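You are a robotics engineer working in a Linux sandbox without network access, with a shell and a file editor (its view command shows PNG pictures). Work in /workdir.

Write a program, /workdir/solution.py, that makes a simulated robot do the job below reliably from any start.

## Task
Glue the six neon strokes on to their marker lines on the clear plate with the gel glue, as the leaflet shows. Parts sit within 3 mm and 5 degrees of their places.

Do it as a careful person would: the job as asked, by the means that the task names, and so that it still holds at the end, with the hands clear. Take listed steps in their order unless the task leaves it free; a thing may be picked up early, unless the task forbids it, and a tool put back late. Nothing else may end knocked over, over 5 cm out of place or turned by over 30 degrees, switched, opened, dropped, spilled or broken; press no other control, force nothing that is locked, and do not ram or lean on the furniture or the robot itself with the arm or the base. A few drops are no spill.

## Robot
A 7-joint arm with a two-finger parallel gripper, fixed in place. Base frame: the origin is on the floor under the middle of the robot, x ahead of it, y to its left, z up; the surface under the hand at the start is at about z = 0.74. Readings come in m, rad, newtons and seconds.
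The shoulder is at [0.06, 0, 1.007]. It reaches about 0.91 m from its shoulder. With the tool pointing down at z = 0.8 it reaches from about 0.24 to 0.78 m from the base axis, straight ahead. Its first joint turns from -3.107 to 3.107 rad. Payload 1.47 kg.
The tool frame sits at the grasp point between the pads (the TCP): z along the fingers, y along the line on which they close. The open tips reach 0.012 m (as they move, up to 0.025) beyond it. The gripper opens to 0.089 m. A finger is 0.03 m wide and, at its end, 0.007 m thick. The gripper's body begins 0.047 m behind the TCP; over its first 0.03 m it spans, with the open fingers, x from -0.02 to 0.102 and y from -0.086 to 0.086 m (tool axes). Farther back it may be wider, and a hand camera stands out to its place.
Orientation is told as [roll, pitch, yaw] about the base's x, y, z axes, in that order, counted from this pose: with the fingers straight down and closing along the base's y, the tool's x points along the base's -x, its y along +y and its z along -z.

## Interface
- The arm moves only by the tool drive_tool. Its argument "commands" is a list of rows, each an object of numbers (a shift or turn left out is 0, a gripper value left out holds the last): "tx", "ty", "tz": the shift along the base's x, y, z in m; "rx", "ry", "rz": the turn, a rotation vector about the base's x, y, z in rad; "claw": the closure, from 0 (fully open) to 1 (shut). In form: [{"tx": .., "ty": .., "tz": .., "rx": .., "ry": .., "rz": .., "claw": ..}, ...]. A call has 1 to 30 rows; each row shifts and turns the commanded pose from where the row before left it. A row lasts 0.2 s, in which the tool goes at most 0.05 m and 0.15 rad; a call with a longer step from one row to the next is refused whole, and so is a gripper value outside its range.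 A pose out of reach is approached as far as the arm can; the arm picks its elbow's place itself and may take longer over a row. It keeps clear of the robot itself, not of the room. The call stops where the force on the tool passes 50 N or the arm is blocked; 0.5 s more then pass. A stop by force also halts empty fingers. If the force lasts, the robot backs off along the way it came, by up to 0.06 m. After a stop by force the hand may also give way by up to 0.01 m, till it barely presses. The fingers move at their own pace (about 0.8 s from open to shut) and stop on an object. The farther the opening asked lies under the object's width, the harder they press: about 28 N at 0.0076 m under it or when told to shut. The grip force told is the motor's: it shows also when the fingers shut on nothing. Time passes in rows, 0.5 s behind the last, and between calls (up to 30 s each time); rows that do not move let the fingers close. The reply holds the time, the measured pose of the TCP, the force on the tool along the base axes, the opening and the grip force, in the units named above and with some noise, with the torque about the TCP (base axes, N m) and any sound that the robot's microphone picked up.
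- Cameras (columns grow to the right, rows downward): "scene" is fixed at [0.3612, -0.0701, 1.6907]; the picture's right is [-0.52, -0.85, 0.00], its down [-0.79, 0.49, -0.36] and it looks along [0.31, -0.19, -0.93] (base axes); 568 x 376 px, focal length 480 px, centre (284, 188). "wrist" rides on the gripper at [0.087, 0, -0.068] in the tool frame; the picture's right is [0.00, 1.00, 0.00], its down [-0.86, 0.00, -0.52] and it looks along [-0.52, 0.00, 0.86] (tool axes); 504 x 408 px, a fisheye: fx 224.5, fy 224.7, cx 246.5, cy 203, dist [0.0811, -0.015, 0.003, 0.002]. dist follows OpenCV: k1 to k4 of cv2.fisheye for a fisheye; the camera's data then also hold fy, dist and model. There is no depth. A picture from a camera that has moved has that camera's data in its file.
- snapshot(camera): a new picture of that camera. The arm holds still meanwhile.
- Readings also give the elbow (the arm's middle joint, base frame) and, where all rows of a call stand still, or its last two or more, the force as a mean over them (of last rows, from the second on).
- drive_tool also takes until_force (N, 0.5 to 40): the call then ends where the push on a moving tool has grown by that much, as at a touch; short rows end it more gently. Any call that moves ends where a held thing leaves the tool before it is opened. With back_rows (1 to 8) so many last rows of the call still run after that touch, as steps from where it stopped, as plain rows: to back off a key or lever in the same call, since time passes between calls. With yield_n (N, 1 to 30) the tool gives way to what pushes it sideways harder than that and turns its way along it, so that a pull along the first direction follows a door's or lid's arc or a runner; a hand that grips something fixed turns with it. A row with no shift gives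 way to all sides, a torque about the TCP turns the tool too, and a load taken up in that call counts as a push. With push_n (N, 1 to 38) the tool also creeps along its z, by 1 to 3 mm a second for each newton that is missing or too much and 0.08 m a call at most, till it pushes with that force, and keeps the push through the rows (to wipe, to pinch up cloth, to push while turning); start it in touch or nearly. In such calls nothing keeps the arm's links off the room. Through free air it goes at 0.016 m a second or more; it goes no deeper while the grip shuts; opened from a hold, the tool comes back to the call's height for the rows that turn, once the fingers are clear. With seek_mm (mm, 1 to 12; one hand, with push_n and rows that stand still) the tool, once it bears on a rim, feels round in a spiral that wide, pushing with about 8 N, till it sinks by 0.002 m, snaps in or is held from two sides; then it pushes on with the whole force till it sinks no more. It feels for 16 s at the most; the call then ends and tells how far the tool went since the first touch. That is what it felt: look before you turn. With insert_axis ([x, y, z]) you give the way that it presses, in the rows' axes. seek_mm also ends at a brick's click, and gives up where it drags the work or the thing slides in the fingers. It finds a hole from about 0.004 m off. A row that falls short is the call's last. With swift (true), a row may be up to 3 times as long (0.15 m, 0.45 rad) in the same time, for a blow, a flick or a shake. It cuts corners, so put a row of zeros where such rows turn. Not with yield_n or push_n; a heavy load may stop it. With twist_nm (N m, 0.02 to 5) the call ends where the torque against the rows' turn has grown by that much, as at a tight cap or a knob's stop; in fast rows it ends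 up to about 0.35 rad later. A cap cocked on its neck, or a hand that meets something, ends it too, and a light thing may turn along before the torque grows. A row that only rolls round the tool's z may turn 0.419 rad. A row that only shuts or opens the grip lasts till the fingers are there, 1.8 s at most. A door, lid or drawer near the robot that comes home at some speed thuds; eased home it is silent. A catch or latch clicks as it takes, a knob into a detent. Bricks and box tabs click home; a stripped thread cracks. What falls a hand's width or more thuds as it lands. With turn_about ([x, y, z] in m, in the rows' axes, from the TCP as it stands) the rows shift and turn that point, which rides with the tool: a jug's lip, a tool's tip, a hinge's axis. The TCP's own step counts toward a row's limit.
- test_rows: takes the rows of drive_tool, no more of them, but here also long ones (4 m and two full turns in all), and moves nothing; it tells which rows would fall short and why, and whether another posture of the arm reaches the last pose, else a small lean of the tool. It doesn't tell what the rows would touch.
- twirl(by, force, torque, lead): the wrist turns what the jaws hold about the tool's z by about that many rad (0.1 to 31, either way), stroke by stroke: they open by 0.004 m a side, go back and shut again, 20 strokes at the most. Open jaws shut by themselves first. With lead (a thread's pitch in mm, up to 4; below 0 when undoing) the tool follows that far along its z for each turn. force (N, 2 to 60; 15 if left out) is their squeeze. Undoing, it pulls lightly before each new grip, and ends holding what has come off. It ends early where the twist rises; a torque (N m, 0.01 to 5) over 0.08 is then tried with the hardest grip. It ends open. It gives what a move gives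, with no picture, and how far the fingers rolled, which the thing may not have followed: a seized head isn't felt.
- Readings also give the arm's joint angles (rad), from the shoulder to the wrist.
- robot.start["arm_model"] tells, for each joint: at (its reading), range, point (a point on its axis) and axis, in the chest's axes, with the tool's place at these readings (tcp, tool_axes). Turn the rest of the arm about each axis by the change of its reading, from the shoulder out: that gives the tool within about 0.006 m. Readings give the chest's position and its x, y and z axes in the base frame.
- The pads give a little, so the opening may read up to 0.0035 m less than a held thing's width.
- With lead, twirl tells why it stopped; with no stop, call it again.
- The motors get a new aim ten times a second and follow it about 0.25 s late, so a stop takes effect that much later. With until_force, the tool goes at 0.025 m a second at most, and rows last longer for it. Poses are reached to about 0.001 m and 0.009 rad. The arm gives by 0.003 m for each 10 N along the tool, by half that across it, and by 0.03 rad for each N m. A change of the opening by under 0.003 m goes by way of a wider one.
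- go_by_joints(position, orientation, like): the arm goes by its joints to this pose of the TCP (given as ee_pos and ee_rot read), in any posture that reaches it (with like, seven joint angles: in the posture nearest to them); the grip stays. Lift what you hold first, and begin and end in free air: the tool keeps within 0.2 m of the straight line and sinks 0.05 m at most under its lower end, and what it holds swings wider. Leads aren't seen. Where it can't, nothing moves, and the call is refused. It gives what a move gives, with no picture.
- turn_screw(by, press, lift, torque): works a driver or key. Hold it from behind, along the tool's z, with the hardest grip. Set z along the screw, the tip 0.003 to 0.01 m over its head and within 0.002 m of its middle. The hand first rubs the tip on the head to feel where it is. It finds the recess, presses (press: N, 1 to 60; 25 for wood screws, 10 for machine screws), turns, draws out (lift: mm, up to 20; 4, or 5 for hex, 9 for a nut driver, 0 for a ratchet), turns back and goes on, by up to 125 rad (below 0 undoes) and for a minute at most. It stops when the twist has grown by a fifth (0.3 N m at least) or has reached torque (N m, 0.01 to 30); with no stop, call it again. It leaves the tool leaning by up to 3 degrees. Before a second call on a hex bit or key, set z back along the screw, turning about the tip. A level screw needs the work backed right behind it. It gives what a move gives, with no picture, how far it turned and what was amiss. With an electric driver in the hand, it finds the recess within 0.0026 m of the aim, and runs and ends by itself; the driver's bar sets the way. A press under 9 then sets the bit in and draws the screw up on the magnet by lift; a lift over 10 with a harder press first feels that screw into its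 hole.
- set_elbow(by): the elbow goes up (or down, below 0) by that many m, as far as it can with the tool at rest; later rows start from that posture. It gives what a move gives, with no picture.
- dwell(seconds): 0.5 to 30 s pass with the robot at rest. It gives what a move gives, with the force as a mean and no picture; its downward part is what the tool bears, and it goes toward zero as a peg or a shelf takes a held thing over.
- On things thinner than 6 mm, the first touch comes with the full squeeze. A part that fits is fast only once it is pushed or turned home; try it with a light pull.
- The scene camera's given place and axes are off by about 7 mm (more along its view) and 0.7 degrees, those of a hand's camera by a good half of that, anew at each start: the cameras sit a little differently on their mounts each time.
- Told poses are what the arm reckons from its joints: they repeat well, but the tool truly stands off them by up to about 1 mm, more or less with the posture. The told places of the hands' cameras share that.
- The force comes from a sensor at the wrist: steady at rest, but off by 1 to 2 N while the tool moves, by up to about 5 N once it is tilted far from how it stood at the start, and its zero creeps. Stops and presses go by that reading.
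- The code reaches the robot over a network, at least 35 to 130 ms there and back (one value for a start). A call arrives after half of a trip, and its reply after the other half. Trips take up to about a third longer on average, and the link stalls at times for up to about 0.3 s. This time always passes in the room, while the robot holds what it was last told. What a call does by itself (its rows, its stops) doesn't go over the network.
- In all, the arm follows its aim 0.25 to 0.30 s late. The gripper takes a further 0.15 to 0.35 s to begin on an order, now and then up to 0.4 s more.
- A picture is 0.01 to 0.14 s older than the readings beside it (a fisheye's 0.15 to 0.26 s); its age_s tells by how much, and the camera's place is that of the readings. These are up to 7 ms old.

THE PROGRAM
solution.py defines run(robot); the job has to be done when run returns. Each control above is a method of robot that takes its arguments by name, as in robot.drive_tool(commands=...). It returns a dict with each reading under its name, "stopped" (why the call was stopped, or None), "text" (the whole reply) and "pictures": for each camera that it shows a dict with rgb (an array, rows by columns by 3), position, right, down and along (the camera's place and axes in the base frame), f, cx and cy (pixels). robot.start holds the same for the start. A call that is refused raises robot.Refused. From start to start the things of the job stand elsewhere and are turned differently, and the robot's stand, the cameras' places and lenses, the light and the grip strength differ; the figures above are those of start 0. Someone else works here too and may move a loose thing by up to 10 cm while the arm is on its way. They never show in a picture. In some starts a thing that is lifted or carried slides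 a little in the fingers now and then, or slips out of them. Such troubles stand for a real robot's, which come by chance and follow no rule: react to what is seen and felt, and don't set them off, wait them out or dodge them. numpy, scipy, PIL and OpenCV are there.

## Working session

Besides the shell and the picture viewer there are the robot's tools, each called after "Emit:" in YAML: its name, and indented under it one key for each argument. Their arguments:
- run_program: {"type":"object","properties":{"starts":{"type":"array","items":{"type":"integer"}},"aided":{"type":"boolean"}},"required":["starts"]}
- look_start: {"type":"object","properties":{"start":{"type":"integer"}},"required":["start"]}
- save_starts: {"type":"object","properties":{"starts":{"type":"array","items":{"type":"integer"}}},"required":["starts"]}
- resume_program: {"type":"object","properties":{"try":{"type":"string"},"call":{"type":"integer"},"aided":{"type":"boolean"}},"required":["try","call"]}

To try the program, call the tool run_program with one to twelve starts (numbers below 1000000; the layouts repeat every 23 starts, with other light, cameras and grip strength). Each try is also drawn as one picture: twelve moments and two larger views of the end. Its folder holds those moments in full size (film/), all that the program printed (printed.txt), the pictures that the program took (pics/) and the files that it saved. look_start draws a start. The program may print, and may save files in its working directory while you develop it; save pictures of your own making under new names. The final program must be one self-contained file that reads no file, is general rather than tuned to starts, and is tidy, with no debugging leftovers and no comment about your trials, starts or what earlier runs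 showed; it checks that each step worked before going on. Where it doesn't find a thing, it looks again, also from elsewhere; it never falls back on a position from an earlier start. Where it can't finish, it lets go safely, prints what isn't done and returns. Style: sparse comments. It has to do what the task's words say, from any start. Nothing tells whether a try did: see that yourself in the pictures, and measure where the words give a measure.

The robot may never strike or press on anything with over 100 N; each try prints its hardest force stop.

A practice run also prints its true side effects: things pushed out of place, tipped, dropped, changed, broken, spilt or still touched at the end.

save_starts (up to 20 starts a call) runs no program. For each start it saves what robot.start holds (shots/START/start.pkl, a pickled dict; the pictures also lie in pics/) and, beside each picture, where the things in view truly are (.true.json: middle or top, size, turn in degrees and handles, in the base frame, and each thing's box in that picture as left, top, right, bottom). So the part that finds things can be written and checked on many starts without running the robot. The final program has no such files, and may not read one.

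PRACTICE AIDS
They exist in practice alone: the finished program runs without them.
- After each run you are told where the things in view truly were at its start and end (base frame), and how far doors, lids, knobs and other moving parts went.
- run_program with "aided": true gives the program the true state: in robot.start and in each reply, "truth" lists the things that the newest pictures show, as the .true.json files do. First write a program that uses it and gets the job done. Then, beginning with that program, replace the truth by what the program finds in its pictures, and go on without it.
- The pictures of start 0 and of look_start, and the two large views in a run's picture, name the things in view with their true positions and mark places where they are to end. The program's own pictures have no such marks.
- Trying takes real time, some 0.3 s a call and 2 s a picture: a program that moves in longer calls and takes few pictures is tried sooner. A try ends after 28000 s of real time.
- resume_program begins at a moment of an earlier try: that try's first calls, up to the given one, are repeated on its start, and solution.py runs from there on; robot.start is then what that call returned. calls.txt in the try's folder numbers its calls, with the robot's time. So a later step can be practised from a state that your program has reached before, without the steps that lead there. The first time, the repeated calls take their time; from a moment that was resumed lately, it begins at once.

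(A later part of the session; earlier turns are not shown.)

```bash
cd /workdir; cat src/30_strokes.py
```

```text
# ---------------------------------------------------------------- finding coloured things

TINTS = {"blue": (-0.45, 0.65), "green": (-0.62, -0.08), "pink": (0.52, 0.1), "orange": (0.5, -0.8),
         "yellow": (0.13, -1.3)}


def colour_mask(view, colour, closing):
    tint = np.array(TINTS[colour])
    along, across = (view.chroma @ w / (tint @ tint) for w in (tint, tint[::-1] * [1, -1]))
    mask = (along > 0.42) & (np.abs(across) < 0.1 + 0.22 * along)
    return cv2.morphologyEx(mask.astype(np.uint8), cv2.MORPH_CLOSE, np.ones((closing, closing), np.uint8))


def trace(view, contour):
    """Outline pixels moved to the middle of their colour step, and which may be a hiding thing's edge."""
    way = (np.roll(contour, -2, 0) - np.roll(contour, 2, 0))[:, ::-1] * [-1, 1]
    way = way / (norm(way)[:, None] + 1e-6)
    pixels = (contour[:, None] + way[:, None] * np.arange(-1.5, 4.1, 0.5)[:, None]).astype(np.float32)
    profile = cv2.remap(view.rgb.astype(np.float32), pixels[..., 0], pixels[..., 1], cv2.INTER_LINEAR)
    apart = norm(profile - profile[:, -1:])
    apart /= apart[:, :7].max(1, keepdims=True) + 1e-6
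    reach = np.clip(0.5 * np.clip(2 * apart[:, 1:] - 0.5, 0, 1).sum(1) - 1.25, -0.5, 2.5)
    light = profile.max(2) / view.table_light
    doubtful = (light[:, -3:].min(1) < 0.3) | (light[:, 4:].min(1) < np.minimum(0.25, 0.7 * light[:, 0]))
    doubtful |= np.any((contour < 3) | (contour > view.size - 4), axis=1)
    return contour + way * np.where(doubtful, 0, reach)[:, None], doubtful


def contours(mask):
    found = cv2.findContours(mask, cv2.RETR_EXTERNAL, cv2.CHAIN_APPROX_NONE)[0]
    return [c[:, 0] for c in found if cv2.contourArea(c) >= 10]


class Outline:
    """The edge of some coloured spots in one picture, for fitting a shape to."""

    def __init__(self, view, mask, spots):
        pixels, doubtful = (np.concatenate(a) for a in zip(*(trace(view, c) for c in spots)))
        every = len(pixels) // 250 + 1
        self.view, self.mask, self.origin = view, mask, view.camera[:3, 3]
        self.rays, self.doubtful = view.rays(pixels[::every]), doubtful[::every]

    def gaps(self, shape, T):
        return shape.gaps(apply(inverse(T), self.origin), self.rays @ T[:3, :3])

    def keep(self, chosen):
        self.rays, self.doubtful = self.rays[chosen], self.doubtful[chosen]

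    def agreement(self, shape, T):
        """0 to 1: the share of the outline that lies on the shape's, times that of the shape in colour."""
        allowed = 0.5 * MM + 0.8 * norm(T[:3, 3] - self.origin) / self.view.focal[0]
        on_edge = np.abs(self.gaps(shape, T)[~self.doubtful]) < allowed
        core = self.view.project(apply(T, shape.core))
        coloured = self.view.sample(self.mask, core) > 0
        lit = self.view.sample(self.view.shade, core) > 0.3
        return on_edge.sum() / (len(on_edge) + 1) * coloured.sum() / max((coloured | lit).sum(), 1)


def fit(shape, outlines, start, spread, pivot=np.eye(4)):
    """The best pose near start; spread tells how far it may be shifted and turned in the pivot's frame."""
    free, doubtful = np.flatnonzero(spread), np.concatenate([o.doubtful for o in outlines])
    weight = np.sqrt(max(len(doubtful) / len(outlines) / 60, 1))

    def place(x):
        step = np.zeros(6)
        step[free] = x[1:] * np.asarray(spread)[free]
        return start @ pivot @ nudge(step) @ inverse(pivot)

    def misfit(x):
        T = place(x)
        gaps = np.concatenate([o.gaps(shape, T) for o in outlines]) / MM - 0.3 * x[0]
        gaps = np.where(doubtful, np.maximum(gaps - 0.3, 0), gaps)
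        return np.r_[gaps / (0.25 + gaps ** 2) ** 0.25 * 2, weight * x]

    return place(least_squares(misfit, np.zeros(len(free) + 1), xtol=1e-3, ftol=1e-3, max_nfev=25).x)


ASKEW = (0.02, 0.02, 0.01, 0.1, 0.1, 0.5)
SLOPING = (0.02, 0.02, 0.01, 0, 0.15, 0.5)
ON_LEVEL = (0.02, 0.02, 0, 0, 0, 0.5)
UPRIGHT = (0.01, 0.01, 0, 0, 0, 0)
SAGGED = (0.1 * MM, 0.4 * MM, 0.01, 0.004, 0, 0.01)
SWUNG = (1 * MM, 0.4 * MM, 0.01, 0.004, 0.1, 0)


def sightings(shape, view, z):
    """(score, pose) for each spot that could be this shape, standing at height z."""
    mask, found = colour_mask(view, shape.colour, 3), []
    for spot in contours(mask):
        points = view.on_level(spot[::len(spot) // 100 + 1], z + shape.core[:, 2].mean())[:, :2]
        middle = points.mean(0)
        if norm(middle - SHOULDER[:2]) > 1.0 or not shape.could_cover(points - middle):
            continue
        outline = Outline(view, mask, [spot])
        T = fit(shape, [outline], flat_pose(*middle, z, shape.rough_yaw(points - middle)), ON_LEVEL)
        found.append((outline.agreement(shape, T) * (1 - outline.doubtful.mean()), T))
    return found


def find(shape, views, z):
    """Where the pictures agree that the shape stands, or None."""
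    seen = [s for view in views for s in sightings(shape, view, z) if s[0] > 0.5]

    def support(sighting):
        return sum(score ** 4 for score, T in seen if norm(T[:3, 3] - sighting[1][:3, 3]) < 8 * MM) + sighting[0]

    best = max(seen, key=support, default=None)
    return best[1] if best and support(best) > 1.2 else None


def outline_near(shape, view, T, others):
    """The outline of the shape's colour around T, less that of look-alikes; None if there is none."""
    mask = colour_mask(view, shape.colour, 7)
    core = cKDTree(view.project(apply(T, shape.core)))
    spots = [c for c in contours(mask) if core.query(c)[0].min() < 40]
    if not spots:
        return None
    outline = Outline(view, mask, spots)
    for other, place in others:
        if other.colour == shape.colour:
            outline.keep(outline.gaps(other, place) > 1.5 * MM)
    return outline


def refit(shape, views, start, spread, others=(), pivot=np.eye(4)):
    """(agreement, pose) of a shape that is expected near start; others are look-alikes with their poses."""
    outlines, T = [o for o in (outline_near(shape, view, start, others) for view in views) if o], start
    for limit in (12 * MM, 4 * MM):
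        for outline in outlines:
            outline.keep(outline.gaps(shape, T) < limit)
        outlines = [o for o in outlines if (~o.doubtful).sum() >= 12]
        if len(outlines) < min(len(views), 2):
            return 0.0, start
        T = fit(shape, outlines, start if limit > 5 * MM else T, spread, pivot)
        if isinstance(shape, Stroke):
            for o in outlines:
                o.doubtful |= shape.on_cut_end(apply(inverse(T), o.origin), o.rays @ T[:3, :3])
    return np.mean([o.agreement(shape, T) for o in outlines]), T


def mismatch(stroke, view, T, others):
    """The area (pixels) where the picture belies the stroke's pose: its colour outside it, or none inside."""
    corners = view.project(apply(T, stroke.skin([0.0, HEIGHT], 5 * MM)))
    low, high = (np.clip(c, 0, view.size - 1).astype(int) for c in (corners.min(0) - 25, corners.max(0) + 25))
    pixels = np.stack(np.meshgrid(*(np.arange(a, b + 1, 2) for a, b in zip(low, high))), axis=-1)
    rays, window = view.rays(pixels.reshape(-1, 2)), (pixels[..., 1], pixels[..., 0])

    def gaps(shape, place):
        return shape.gaps(apply(inverse(place), view.camera[:3, 3]), rays @ place[:3, :3]).reshape(pixels.shape[:2])

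    gap, coloured = gaps(stroke, T), colour_mask(view, stroke.colour, 9)[window] > 0
    spots = cv2.connectedComponents(coloured.astype(np.uint8))[1]
    extra = np.isin(spots, spots[coloured & (gap < 0)]) & (gap > 2 * MM)
    for other, place in others:
        if other.colour == stroke.colour:
            extra &= gaps(other, place) > 2.5 * MM
    missing = (gap < -1.5 * MM) & ~coloured & (view.shade[window] > 0.45)
    return 4 * int(cv2.morphologyEx((extra | missing).astype(np.uint8), cv2.MORPH_OPEN, np.ones((2, 2))).sum())


def pinch_of(shape, in_hand):
    """The frame, in the thing's own, in which it can sag and swing between the pads."""
    tool = inverse(in_hand)
    spot = shape.core[norm(shape.core - apply(tool, (0, 0, 0.015))).argmin()]
    return flat_pose(*spot, np.arctan2(-tool[0, 1], tool[1, 1]))
```

```bash
cd /workdir; cat src/35_things.py src/50_arm.py
```

```text
# ---------------------------------------------------------------- finding the other things

LEAFLET_WIDTH, LEAFLET_HEIGHT, LEAFLET_SLOPE = 0.42, 0.265, 0.625
CELL = 4 * MM


def find_holder(views, z):
    """The holder's floor, where the sight lines to the bottle in it cross; None if that is not seen."""
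    T = find(BOTTLE_IN_HOLDER, views, z)
    if T is None:
        return None
    rows, offsets = [np.eye(2) / 20], [np.zeros(2)]
    for view in views:
        score, seen = refit(BOTTLE_IN_HOLDER, [view], T, UPRIGHT)
        sight = seen[:2, 3] - view.camera[:2, 3]
        if score > 0.7:
            rows.append(np.array([sight[::-1] * [1, -1], sight / 6]) / (sight @ sight))
            offsets.append(rows[-1] @ (seen - T)[:2, 3])
    return pose(T[:3, 3] + at_height(np.linalg.lstsq(np.vstack(rows), np.concatenate(offsets), rcond=None)[0], 0))


def rough_poses(shape, views, room):
    """The likeliest places where the pictures show the shape's colour and none of them sees through."""
    masks = [colour_mask(v, shape.colour, 3).astype(np.float32) for v in views]
    signs = [mask - v.plain * (1 - cv2.dilate(mask, np.ones((5, 5)))) * past_the_hand([v])
             for v, mask in zip(views, masks)]
    half, cells = int(norm(shape.spine).max() / CELL) + 8, area_grid(CELL, 0)[..., :2]
    searched = room.bare & (norm(cells - SHOULDER[:2]) < 0.87) & ~room.on_look_alike(shape, cells)

    def drawn(yaw, width):
        image = np.zeros((2 * half + 1,) * 2, np.float32)
        p = apply(flat_pose(0, 0, 0, yaw), shape.core)[:, 1::-1] / CELL + half
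        return cv2.polylines(image, [np.int32(p * 16)], False, 1.0, width, shift=4) / image.sum()

    best = np.zeros((3, *searched.shape))
    for z in room.table + np.array([5, 12, 19, 26]) * MM:
        votes = sum(v.warp(sign, at_height(cells, z)) for v, sign in zip(views, signs)).clip(0) * searched
        for yaw in np.radians(np.arange(0, 180 if shape.straight else 360, 6)):
            scores = cv2.filter2D(votes, -1, drawn(yaw, int(2 * shape.half / CELL) - 1) - drawn(yaw, 12) / 2)
            best = np.where(scores > best[0], np.broadcast_arrays(scores, z - shape.height / 2, yaw), best)
    for _ in range(4):
        cell = np.unravel_index(best[0].argmax(), searched.shape)
        score, z, yaw = best[:, cell[0], cell[1]]
        if score > 0.4:
            yield flat_pose(*cells[cell], z, yaw)
        best[0] *= norm(cells - cells[cell]) > 0.06


def facing(fallen, views, T):
    """T, turned end for end if the edges of the bottle's nozzle, or the gloss on a stroke's round side, say so."""
    def strip(P, view, image, x, y, z):
        return view.warp(image, apply(P, at_height(np.stack(np.meshgrid(x, y), axis=-1), z)))

    def nozzle(P, view):
        shade = strip(P, view, view.shade, fallen.length / 2 + np.arange(8, 27, 2) * MM,
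                      np.arange(-6, 6.1, 0.5) * MM, fallen.half)
        off_the_lines = cv2.erode(shade, np.ones((9, 1)))[1:] > 0.4
        return np.median((np.minimum(np.abs(np.diff(np.log(shade + 0.05), axis=0)), 0.05) * off_the_lines).sum(0))

    def gloss(P, view):
        face = strip(P, view, view.rgb.astype(np.float32), np.linspace(-0.4, 0.4, 25) * fallen.length,
                     np.arange(1.5, 6.6, 0.5) * MM, fallen.height)
        across = np.log(face.mean(1) + 8).mean(1)
        return (2 * across[2:-2] - across[:-4] - across[4:]).max()

    sign = nozzle if fallen.thing is BOTTLE else gloss
    dbg("facing", [np.array([sign(P, view) for view in views]) for P in (T, T @ flat_pose(0, 0, 0, np.pi))])  # dbg
    return max((T, T @ flat_pose(0, 0, 0, np.pi)), key=lambda P: sum(sign(P, view) for view in views))


def make_out(thing, views, room):
    """(agreement, shape, pose) of a thing that may stand askew or lie on its side."""
    fallen, best = FALLEN.get(thing), (0.0, None, None)
    for rough in rough_poses(fallen or thing, views, room):
        guesses = [(fallen, rough, SLOPING)] if fallen else [(thing, rough, ASKEW)]
        if fallen and thing is not BOTTLE:
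            guesses.append((thing, rough @ pose(-HALF_WIDTH * UP) @ inverse(thing.holds[0][0]), ASKEW))
        for shape, start, spread in guesses:
            score, T = refit(shape, views, start, spread, room.others(thing))
            if score > best[0] and room.on_look_alike(thing, apply(T, shape.core)).mean() < 0.5:
                best = score, shape, T
    dbg("made out", thing.name, round(best[0], 2), type(best[1]).__name__, best[1] and show(best[2]))  # dbg
    return best


def past_the_hand(views):
    """1 at the pixels that the hand leaves free in these wrist pictures."""
    hidden = np.percentile([v.shade for v in views], 80, axis=0) < 0.4
    hidden[int(0.84 * len(hidden)):] = True
    return cv2.erode((~hidden).astype(np.float32), np.ones((9, 9)), borderValue=0)


def bare_table(views):
    """Which cells of area_grid some picture shows to be bare table."""
    grid, free = area_grid(CELL, TABLE_Z), past_the_hand(views)
    bare = [v.warp(free * v.plain, grid) > 0.5 for v in views]
    return np.any(bare, axis=0)


def find_leaflets(views, plate):
    """Poses of the leaflets' lower edges: where print on a leaning plane agrees between the pictures."""
    free = past_the_hand(views)
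    images = [np.dstack([np.log(v.shade + 0.1), free]) for v in views]
    xs, ys = plate[0, 3] + np.arange(0.1, 0.4, CELL), plate[1, 3] + np.arange(-0.8, 0.8, CELL)
    y, h = np.meshgrid(ys, np.arange(0.03, 0.2, CELL))

    def likeness(x):
        marks = []
        for view, image in zip(views, images):
            face = view.warp(image, np.stack([x + h * LEAFLET_SLOPE, y, TABLE_Z + h], axis=-1))
            soft = cv2.GaussianBlur(face, (0, 0), 2)
            marks.append(np.tanh(8 * (face[..., 0] - soft[..., 0])) * (soft[..., 1] > 0.97))
        return (np.sum(marks, 0) ** 2 - np.square(marks).sum(0)).mean(0)

    ridge = np.array([likeness(x) for x in xs], np.float32)
    ridge = np.clip(ridge - cv2.blur(ridge, (1, 11)), -0.3, 0.3)
    half, yaws, scores = int(LEAFLET_WIDTH / 2 / CELL), np.radians(np.arange(-15, 16)), []
    for yaw in yaws:
        edge = np.zeros((2 * half + 1,) * 2, np.float32)
        ends = half + np.outer([-1, 1], [np.cos(yaw), -np.sin(yaw)]) * half
        cv2.polylines(edge, [np.int32(ends * 16)], False, 1.0, shift=4)
        scores.append(cv2.filter2D(ridge, -1, edge / edge.sum(), borderType=cv2.BORDER_CONSTANT))
    scores, found = np.array(scores), []
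    while scores.max() > 0.09:
        k, i, j = np.unravel_index(scores.argmax(), scores.shape)
        found.append(flat_pose(xs[i], ys[j], TABLE_Z, yaws[k]))
        scores[:, :, max(j - 2 * half, 0):j + 2 * half] = 0
    return found
# ---------------------------------------------------------------- the arm

def spare_reach(T):
    """How much the arm could still stretch at this tool pose."""
    flange = T[..., :3, 3] - 0.247 * T[..., :3, 2] - SHOULDER
    along = (flange * T[..., :3, 2]).sum(-1)
    across = np.sqrt(np.maximum(norm(flange) ** 2 - along ** 2, 0))
    return 0.649 - np.hypot(along, across - 0.076)


def to_polar(T):
    """Radius, bearing, height, tilt (two parts) and winding of a tool pose, about the first joint.

    The last joint can't wind through 0, where the camera points at the robot."""
    b = bearing(T[:3, 3])
    R = turn("z", -b) @ T[:3, :3] @ DOWN
    tilt = np.cross(UP, R[:, 2])
    tilt *= np.arccos(np.clip(R[2, 2], -1, 1)) / (norm(tilt) + 1e-12)
    winding = yaw_of(Rotation.from_rotvec(-tilt).as_matrix() @ R) % (2 * np.pi)
    return np.array([norm(T[:2, 3] - SHOULDER[:2]), b, T[2, 3], tilt[0], tilt[1], winding])


def from_polar(v):
    position = [SHOULDER[0] + v[0] * np.cos(v[1]), SHOULDER[1] + v[0] * np.sin(v[1]), v[2]]
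    tilt = Rotation.from_rotvec([v[3], v[4], 0]).as_matrix()
    return pose(position, turn("z", v[1]) @ tilt @ turn("z", v[5]) @ DOWN)


def within_reach(T, spare=0.012):
    for _ in range(60):
        if spare_reach(T) >= spare:
            break
        T = shifted(T, -4 * MM * outward(T[:3, 3]))
    return T


def sweep(start, end, height, pull):
    """Poses from one polar pose to another, raised to height and pulled towards the robot between."""
    span = np.abs(end - start)
    n = int(np.ceil(max(np.hypot(span[0], span[1] * max(start[0], end[0])) / 0.04,
                        (abs(end[5] + end[1] - start[5] - start[1]) + norm(span[3:5])) / 0.125, 1)))
    poses = []
    for share in np.linspace(0, 1, n + 1):
        v = start + share * (end - start)
        v[0] = min(v[0], max(max(start[0], end[0]) - pull, 0.4))
        v[2] = max(v[2], height)
        poses.append(within_reach(from_polar(v)))
    return poses


def change(A, B):
    return np.r_[B[:3, 3] - A[:3, 3], Rotation.from_matrix(B[:3, :3] @ A[:3, :3].T).as_rotvec()]


def in_steps(poses, step):
    """The way through these poses, cut into steps that fit a row."""
    way = poses[:1]
    for A, B in zip(poses, poses[1:]):
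        d = change(A, B)
        n = int(np.ceil(max(norm(d[:3]) / step, norm(d[3:]) / 0.14) - 1e-6))
        way += [pose(A[:3, 3] + d[:3] * k / n, Rotation.from_rotvec(d[3:] * k / n).as_matrix() @ A[:3, :3])
                for k in range(1, n + 1)]
    return way


def rows_for(poses):
    return [dict(zip(("tx", "ty", "tz", "rx", "ry", "rz"), change(A, B).tolist())) for A, B in zip(poses, poses[1:])]


def claw(opening):
    return float(np.clip(1 - opening / MAX_OPENING, 0, 1))


class Arm:
    def __init__(self, robot):
        self.robot = robot
        self.reading = robot.start
        self.aim = self.tool
        self.mounts = {"wrist": np.zeros(6), "scene": np.zeros(6)}
        self.on_hand = inverse(self.tool) @ told_place(robot.start["pictures"]["wrist"])

    @property
    def tool(self):
        return pose(self.reading["ee_pos"], turn("xyz", self.reading["ee_rot"]) @ DOWN)

    @property
    def opening(self):
        return self.reading["opening"]

    @property
    def time(self):
        return self.reading["time_s"]

    @property
    def polar(self):
        v = to_polar(self.aim)
        v[5] += 2 * np.pi * np.round((np.pi - self.reading["joint angles"][6] - v[5]) / (2 * np.pi))
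        return v

    def view(self, picture, camera):
        told = self.tool @ self.on_hand if camera == "wrist" else told_place(picture)
        return View(picture, told, self.mounts[camera])

    def look(self, camera="wrist"):
        return dbg_look(self, camera)  # dbg
        return self.view(self.robot.snapshot(camera=camera)["pictures"][camera], camera)

    def wait(self, seconds):
        self.reading = self.robot.dwell(seconds=seconds)
        return np.array(self.reading["mean force"])

    def follow(self, poses, step=0.045, opening=None, rest=0, **options):
        """Drive through the poses, then rest for some rows; tells whether the arm got there."""
        rows = rows_for(in_steps([self.aim] + poses, step)) + [{"tz": 0.0} for _ in range(rest)] or [{"tz": 0.0}]
        if opening is not None:
            rows[0]["claw"] = claw(opening)
        self.aim = poses[-1]
        for k in range(0, len(rows), 30):
            self.reading = self.robot.drive_tool(commands=rows[k:k + 30], **options)
            if self.reading["stopped"]:
                break
        off = change(self.aim, self.tool)
        failed = bool(self.reading["stopped"]) or norm(off[:3]) > 4 * MM or norm(off[3:]) > 0.03
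        if failed:
            self.aim = self.tool if norm(off[3:]) > 0.03 else shifted(self.aim, off[:3])
        return not failed

    def move(self, poses, step=0.045, **options):
        if self.follow(poses, step, **options):
            return
        nearly = not self.reading["stopped"] and norm((poses[-1] - self.tool)[:3, 3]) < 0.015
        if not (nearly and self.follow(poses[-1:], step, rest=1)):
            raise Trouble(f"the arm did not get there ({self.reading['stopped'] or 'out of reach'})")

    def rise(self, height, **options):
        self.move([shifted(self.aim, height * UP)], 0.02, **options)

    def raised(self, height):
        """The aim, raised by as much of this height as the arm can reach."""
        return next((T for T in (shifted(self.aim, h * UP) for h in np.arange(height, 0, -4 * MM))
                     if spare_reach(T) > 0.008), self.aim)

    def feel(self, goal, force=2.0, step=2.5 * MM):
        """Go gently towards the goal; tells whether something was touched."""
        return not self.follow([goal], step, until_force=force)

    def seek_down(self):
        """Feel round on a rim for the hole."""
        self.reading = self.robot.drive_tool(commands=[{"tz": 0.0}] * 3, push_n=5, seek_mm=5, insert_axis=[0, 0, -1])
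        self.aim = self.tool

    @property
    def contorted(self):
        joints = self.reading["joint angles"]
        return abs(joints[2]) > 0.5 or joints[5] < 0

    def refold(self, T):
        """Go by the joints into the plain posture, elbow up; by way of a place nearby, if need be."""
        v = to_polar(T)
        for detour in ([], [(0.08, 0, 0.08, 0, 0, np.pi - v[5])], [(-0.05, 0.3, 0.12, 0, 0, 2.0 - v[5])]):
            try:
                for stop in [v + d for d in detour] + [v]:
                    P = from_polar(stop)
                    self.reading = self.robot.go_by_joints(
                        position=P[:3, 3].tolist(), like=[stop[1], 0.2, 0.0, 1.8, 0.0, 1.1, np.pi - stop[5]],
                        orientation=Rotation.from_matrix(P[:3, :3] @ DOWN).as_euler("xyz").tolist())
                    self.aim = self.tool
                return
            except self.robot.Refused:
                dbg("refused", self.reading["joint angles"])  # dbg
                continue
        raise Trouble("the arm found no way into its plain posture")

    def can_follow(self, poses):
        picks = [self.aim] + poses[::-1][::len(poses) // 30 + 1][::-1]
        return "fall short" not in self.robot.test_rows(commands=rows_for(picks))["text"]

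    def settle(self, point, goal):
        """Trim the aim until this point of the tool frame stands at the goal."""
        for _ in range(2):
            error = goal - apply(self.tool, point)
            if norm(error) < 0.7 * MM:
                break
            self.move([shifted(self.aim, 0.8 * error)])

    def fingers(self, opening):
        self.reading = self.robot.drive_tool(commands=[{"claw": claw(opening)}])
```

```bash
cd /workdir; cat src/60_room.py
```

```text
# ---------------------------------------------------------------- the room and the hand in it

PLATE_HALF = np.array([0.112, 0.117])
HOLDER_WALL, HOLDER_FOOT = 22 * MM, 42 * MM
CLUTTER_HEIGHT = 30 * MM
FINGER_HALF = 15 * MM


def finger_reach(opening):
    return 0.025 - 0.013 * (max(opening - 0.015, 0) / (MAX_OPENING - 0.015)) ** 2


def box_points(x, y, z, step):
    sides = [np.linspace(a, b, int(np.ceil((b - a) / step)) + 1) for a, b in (x, y, z)]
    p = np.stack(np.meshgrid(*sides), axis=-1).reshape(-1, 3)
    return p[np.any((p == p.min(0)) | (p == p.max(0)), axis=1)]


@lru_cache
def hand_points(opening):
    half, tip = opening / 2, finger_reach(opening)
    wing = max(0.065, half + 0.044)
    finger = np.vstack([box_points((-FINGER_HALF, FINGER_HALF), (half, half + 0.0065), (0, tip), 5 * MM),
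                        box_points((-0.01, 0.01), (half, half + 0.013), (-0.012, tip - 0.011), 7 * MM),
                        box_points((-0.018, 0.018), (half, half + 0.02), (-0.042, -0.012), 0.015)])
    return np.vstack([finger, finger * [1, -1, 1],
                      box_points((-0.02, 0.02), (-wing, wing), (-0.077, -0.044), 0.012),
                      box_points((-0.035, 0.035), (-0.068, 0.068), (-0.12, -0.077), 0.02),
                      box_points((0.02, 0.104), (-0.03, 0.03), (-0.1, -0.047), 0.02),
                      box_points((-0.055, 0.055), (-0.055, 0.055), (-0.32, -0.12), 0.04)])


class Room:
    """What stands where. things holds the poses of the strokes and of whatever has fallen."""

    def __init__(self, plate, holder, leaflets, bare):
        self.plate, self.holder, self.leaflets = plate, holder, leaflets
        self.things = {}
        self.bottle_home = True
        self.bare = bare
        self.to_clutter = None

    @property
    def table(self):
        return self.plate[2, 3] - PLATE_RISE

    def with_thing(self, shape, T):
        room = copy(self)
        room.things = {**self.things, shape: T}
        return room

    def others(self, shape):
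        return [(s, T) for s, T in self.things.items() if s.name != shape.name]

    def forget(self, shape):
        self.things = dict(self.others(shape))

    def on_look_alike(self, shape, points):
        """Which points, seen from above, lie on another thing of the shape's colour."""
        hit = np.zeros(points.shape[:-1], bool)
        for other, T in self.others(shape):
            if other.colour == shape.colour:
                hit |= np.max(other.offsets((points[..., :2] - T[:2, 3]) @ T[:2, :2]), axis=0) < other.half + 5 * MM
        return hit

    def by_the_plate(self, points, margin=0.0):
        return np.all(np.abs(apply(inverse(self.plate), points)[..., :2]) < PLATE_HALF + margin, axis=-1)

    def flat_on_table(self, shape):
        foot = apply(self.things[shape], shape.hull)
        return np.abs(foot[:, 2] - self.table).max() < 3 * MM and not self.by_the_plate(foot).any()

    def note_clutter(self):
        """Whatever is neither bare table nor one of the known things counts as low clutter."""
        grid = area_grid(CELL, self.table)
        known = self.by_the_plate(grid, CELL) | (norm(grid[..., :2] - self.holder[:2, 3]) < HOLDER_FOOT + 8 * MM)
        for shape, T in self.things.items():
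            known |= shape.offsets(apply(inverse(T), grid)[..., :2])[0] < shape.half + 8 * MM
        self.bare |= known
        clutter = cv2.morphologyEx((~self.bare).astype(np.uint8), cv2.MORPH_OPEN, np.ones((3, 3), np.uint8))
        self.to_clutter = (cv2.distanceTransform(1 - clutter, cv2.DIST_L2, 5) - 1) * CELL

    def clearance(self, points, ignore=()):
        """The least room between these points and anything, beyond a margin that suits that thing."""
        h = points[:, 2] - self.table
        gaps = [h.min() - 1.2 * MM]
        for leaflet in self.leaflets:
            p = apply(inverse(leaflet), points)
            face = (h * LEAFLET_SLOPE - p[:, 0]) / np.hypot(1, LEAFLET_SLOPE)
            gaps.append(np.max([face - 5 * MM, np.abs(p[:, 1]) - LEAFLET_WIDTH / 2 - 0.03,
                                h - LEAFLET_HEIGHT - 0.01], axis=0).min())
        aside = norm(points[:, :2] - self.holder[:2, 3])
        gaps.append(np.maximum(aside - HOLDER_WALL, h - HOLDER_FLOOR - HOLDER_DEPTH - 2 * MM).min())
        gaps.append(np.maximum(aside - HOLDER_FOOT, h - 8 * MM).min())
        if self.bottle_home and BOTTLE not in ignore:
            gaps.append(np.maximum(aside - 0.021, h - HOLDER_FLOOR - BOTTLE.TOP - 8 * MM).min())
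        low, h = points[h < 0.06], h[h < 0.06]
        if len(low):
            outside = (np.abs(apply(inverse(self.plate), low)[:, :2]) - PLATE_HALF).max(1)
            gaps.append(np.maximum(outside, h - PLATE_RISE - 1.5 * MM).min())
            cells = ((low[:, :2] - AREA_LOW) / CELL).T
            gaps.append(np.maximum(map_coordinates(self.to_clutter, cells, order=1), h - CLUTTER_HEIGHT).min())
            for shape, T in self.things.items():
                p = apply(inverse(T), low)
                p = p[norm(p) < 0.1]
                if shape not in ignore and len(p):
                    aside, beyond = shape.offsets(p[:, :2])
                    gaps.append(np.max([aside - shape.half, beyond, p[:, 2] - shape.height], axis=0).min() - 1.5 * MM)
        return min(gaps)

    def allows(self, T, opening, ignore=(), rise=0.0, leeway=0.0):
        """Whether the hand can stand at T, and go straight up from there by rise."""
        top = shifted(T, rise * UP)
        if min(spare_reach(T), spare_reach(top)) < 0.012 or not 0.25 < to_polar(T)[5] < 2 * np.pi - 0.25:
            return False
        return all(self.clearance(apply(P, hand_points(opening)), ignore) >= -leeway for P in (T, top))


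# ---------------------------------------------------------------- choosing grips

LEANS = (0, 0.15, 0.3, 0.45, 0.6, -0.15, -0.3, -0.45, -0.6)
ROLLS = (0.15, -0.15, 0.3, -0.3, 0.4, -0.4, 0.5, -0.5)
LIFT, TURNING_ROOM = 0.04, 0.036
BOTTLE_GRIP_HEIGHT, BOTTLE_LIFT = 0.084, 0.06


class Grip:
    """A way to hold a shape. Rolled, the hand takes it from the side and tips it part of the way into line."""

    def __init__(self, shape, rank, flip, lean, roll=0.0):
        place, self.width = shape.holds[rank]
        self.shape, self.roll = shape, roll
        self.spread, self.slack = self.width + (0.009 if roll else 0.014), self.width + 0.005
        tip, slant, band = finger_reach(self.width), abs(lean), 5 * MM
        ahead = min(band / max(np.tan(slant), 1e-6), 2 * FINGER_HALF / np.cos(slant) - band * np.tan(slant))
        corner = -np.copysign((ahead - band * np.tan(slant)) / 2, lean)
        rise = min(shape.tip_rise, (4 - min(slant / 0.3, 1)) * MM)
        lowest = np.array([np.copysign(FINGER_HALF, lean), 0, tip])
        self.place = place @ flat_pose(0, 0, 0, flip)
        self.upright = hand((corner, 0, rise), 0, lean) @ pose(-lowest)
        self.cost = 0.25 * rank + 2.5 * slant + 6 * abs(roll)

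    def rolled(self, T, roll, opening):
        if not roll:
            return T @ self.place @ self.upright
        middle = self.shape.height / 2 * UP
        tool = pose(middle, turn("x", roll)) @ pose(-middle) @ self.upright
        sunk = min(apply(tool, hand_points(opening))[:, 2].min() - 1.5 * MM, 0)
        return T @ self.place @ shifted(tool, -sunk * UP)

    def taking(self, T):
        return self.rolled(T, self.roll, self.spread)

    def holding(self, T):
        """The tool's pose when it holds the shape standing at T."""
        return self.rolled(T, 0.65 * self.roll, self.slack)

    def can_take(self, room, T, leeway=0.0):
        return room.allows(self.taking(T), self.spread, [self.shape] if self.roll else [], LIFT, leeway)

    def can_leave(self, room, T):
        return room.allows(self.holding(T), self.slack, [self.shape], LIFT)


def grips(shape, leans=LEANS, rolls=(0.0,)):
    return sorted((Grip(shape, rank, flip, lean, roll) for rank in range(len(shape.holds))
                   for flip in (0, np.pi) for lean in leans for roll in rolls), key=lambda grip: grip.cost)


def placing_ways(room, stroke):
    """Each grip and home with which the stroke can be stood on its line, the best first."""
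    T = room.things.get(stroke, room.plate)

    def cost(way):
        grip, home = way
        return grip.cost + 0.12 * abs(to_polar(grip.taking(T))[5] - to_polar(grip.holding(room.plate @ home))[5])

    return sorted(((grip, home) for grip in grips(stroke) for home in stroke.homes
                   if grip.can_leave(room, room.plate @ home)), key=cost)


def free_spots(room, shape, near):
    """Bare places on the table in easy reach, the nearest first."""
    b = bearing(room.plate[:3, 3])
    spots = [from_polar([r, b + a, room.table, 0, 0, 1])[:3, 3]
             for r in np.arange(0.38, 0.65, 0.04) for a in np.arange(-1.04, 1.05, 0.08)]
    reach = norm(shape.spine).max() + 0.035
    disc = at_height(np.vstack([arc((0, 0), r, np.arange(0, 6.28, 0.2)) for r in np.arange(0, reach, 0.008)]), 4 * MM)
    spots.sort(key=lambda p: norm(p - near) + norm(p - room.plate[:3, 3]))
    return (p for p in spots if room.clearance(p + disc, [shape]) > 0)


def resting_place(room, shape, wanted, can_leave, near):
    """A pose on the table where the shape can be left and then taken with a wanted grip; None if there is none."""
    for spot in islice(free_spots(room, shape, near), 8):
        for yaw in np.radians([0, 30, -30, 60, -60, 90, -90, 120, -120, 150, -150, 180]):
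            T = pose(spot, room.plate[:3, :3] @ turn("z", yaw))
            if can_leave(T) and (not wanted or any(g.can_take(room.with_thing(shape, T), T) for g in wanted)):
                return T
    return None


def staging_way(room, shape, wanted):
    """A grip that takes the shape as it lies, and a better place to leave it."""
    T, choice = room.things[shape], grips(shape, rolls=(0.0, *ROLLS) if shape.height >= HEIGHT else (0.0,))
    for leeway in (0, 3 * MM, 7 * MM):
        for grip in islice((g for g in choice if g.can_take(room, T, leeway)), 4):
            rest = resting_place(room, shape, wanted, lambda R: grip.can_leave(room, R), T[:3, 3])
            if rest is not None:
                return grip, rest
    raise Trouble(f"the {shape.name} lies where the hand cannot take it")


def on_end(grip, spot, side):
    """A fallen stroke's pose on its cut end, and tool poses that go round it from its edges to its walls.

    The hand stays to one side of the arm's plane, where the wrist would flip."""
    fallen, axis = grip.shape, pose((0, 0, HALF_WIDTH))
    yaw = bearing(spot) + np.pi + 1.3 * side - grip.place[0, 0] * np.pi / 4
    T = pose(spot + fallen.length / 2 * UP, turn("z", yaw) @ turn("y", np.pi / 2) @ grip.place[:3, :3].T)
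    return T @ inverse(axis), [T @ pose((0, -2.5 * MM * share, 0), turn("x", -share * np.pi / 2))
                               @ grip.taking(inverse(axis)) for share in np.linspace(0, 1, 13)]


def upending_ways(room, fallen):
    """Each grip, spot and side with which a fallen stroke can be stood on end and taken anew."""
    spots = (p for p in free_spots(room, fallen, room.things[fallen][:3, 3]) if norm(p[:2] - SHOULDER[:2]) > 0.45)
    for spot in islice(spots, 16):
        for side in (1, -1):
            ways = [(grip, spot, side) for grip in grips(fallen, [0.6])
                    if all(room.allows(P, TURNING_ROOM, [fallen], LIFT) for P in on_end(grip, spot, side)[1][::6])]
            if len(ways) > 1:
                return ways[:2]
    raise Trouble(f"there is no room to stand the {fallen.name} up")


def uprighting_ways(room):
    """Each grip on the fallen bottle, and winding, with which it can be turned upright into its holder."""
    fallen = FALLEN[BOTTLE]
    return [(grip, winding) for grip in (Grip(fallen, 3, np.pi, lean) for lean in (-0.75, -0.65, -0.55))
            for winding in (0.3, -0.3, 0.6, -0.6)
            if room.allows(grip.holding(bottle_at(room.holder[:3, 3], winding) @ inverse(fallen.upright)), 0.05,
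                           [fallen], BOTTLE_LIFT)]


def bottle_ways(room, dots):
    """Hand poses, in the bottle's frame, and windings that reach the holder and all these dots."""
    for lean in np.arange(0.4, 0.95, 0.05):
        grip = hand((0, 0, BOTTLE_GRIP_HEIGHT), 0, lean)
        for winding in (0.3, -0.3, 0.6, -0.6):
            if all(room.allows(bottle_at(p, winding) @ grip, 0.05, [BOTTLE], rise)
                   for p, rise in [(room.holder[:3, 3], BOTTLE_LIFT)] + [(p, LIFT) for p in dots]):
                yield grip, winding


def bottle_at(tip, winding):
    return flat_pose(*tip, bearing(tip) + winding)
```

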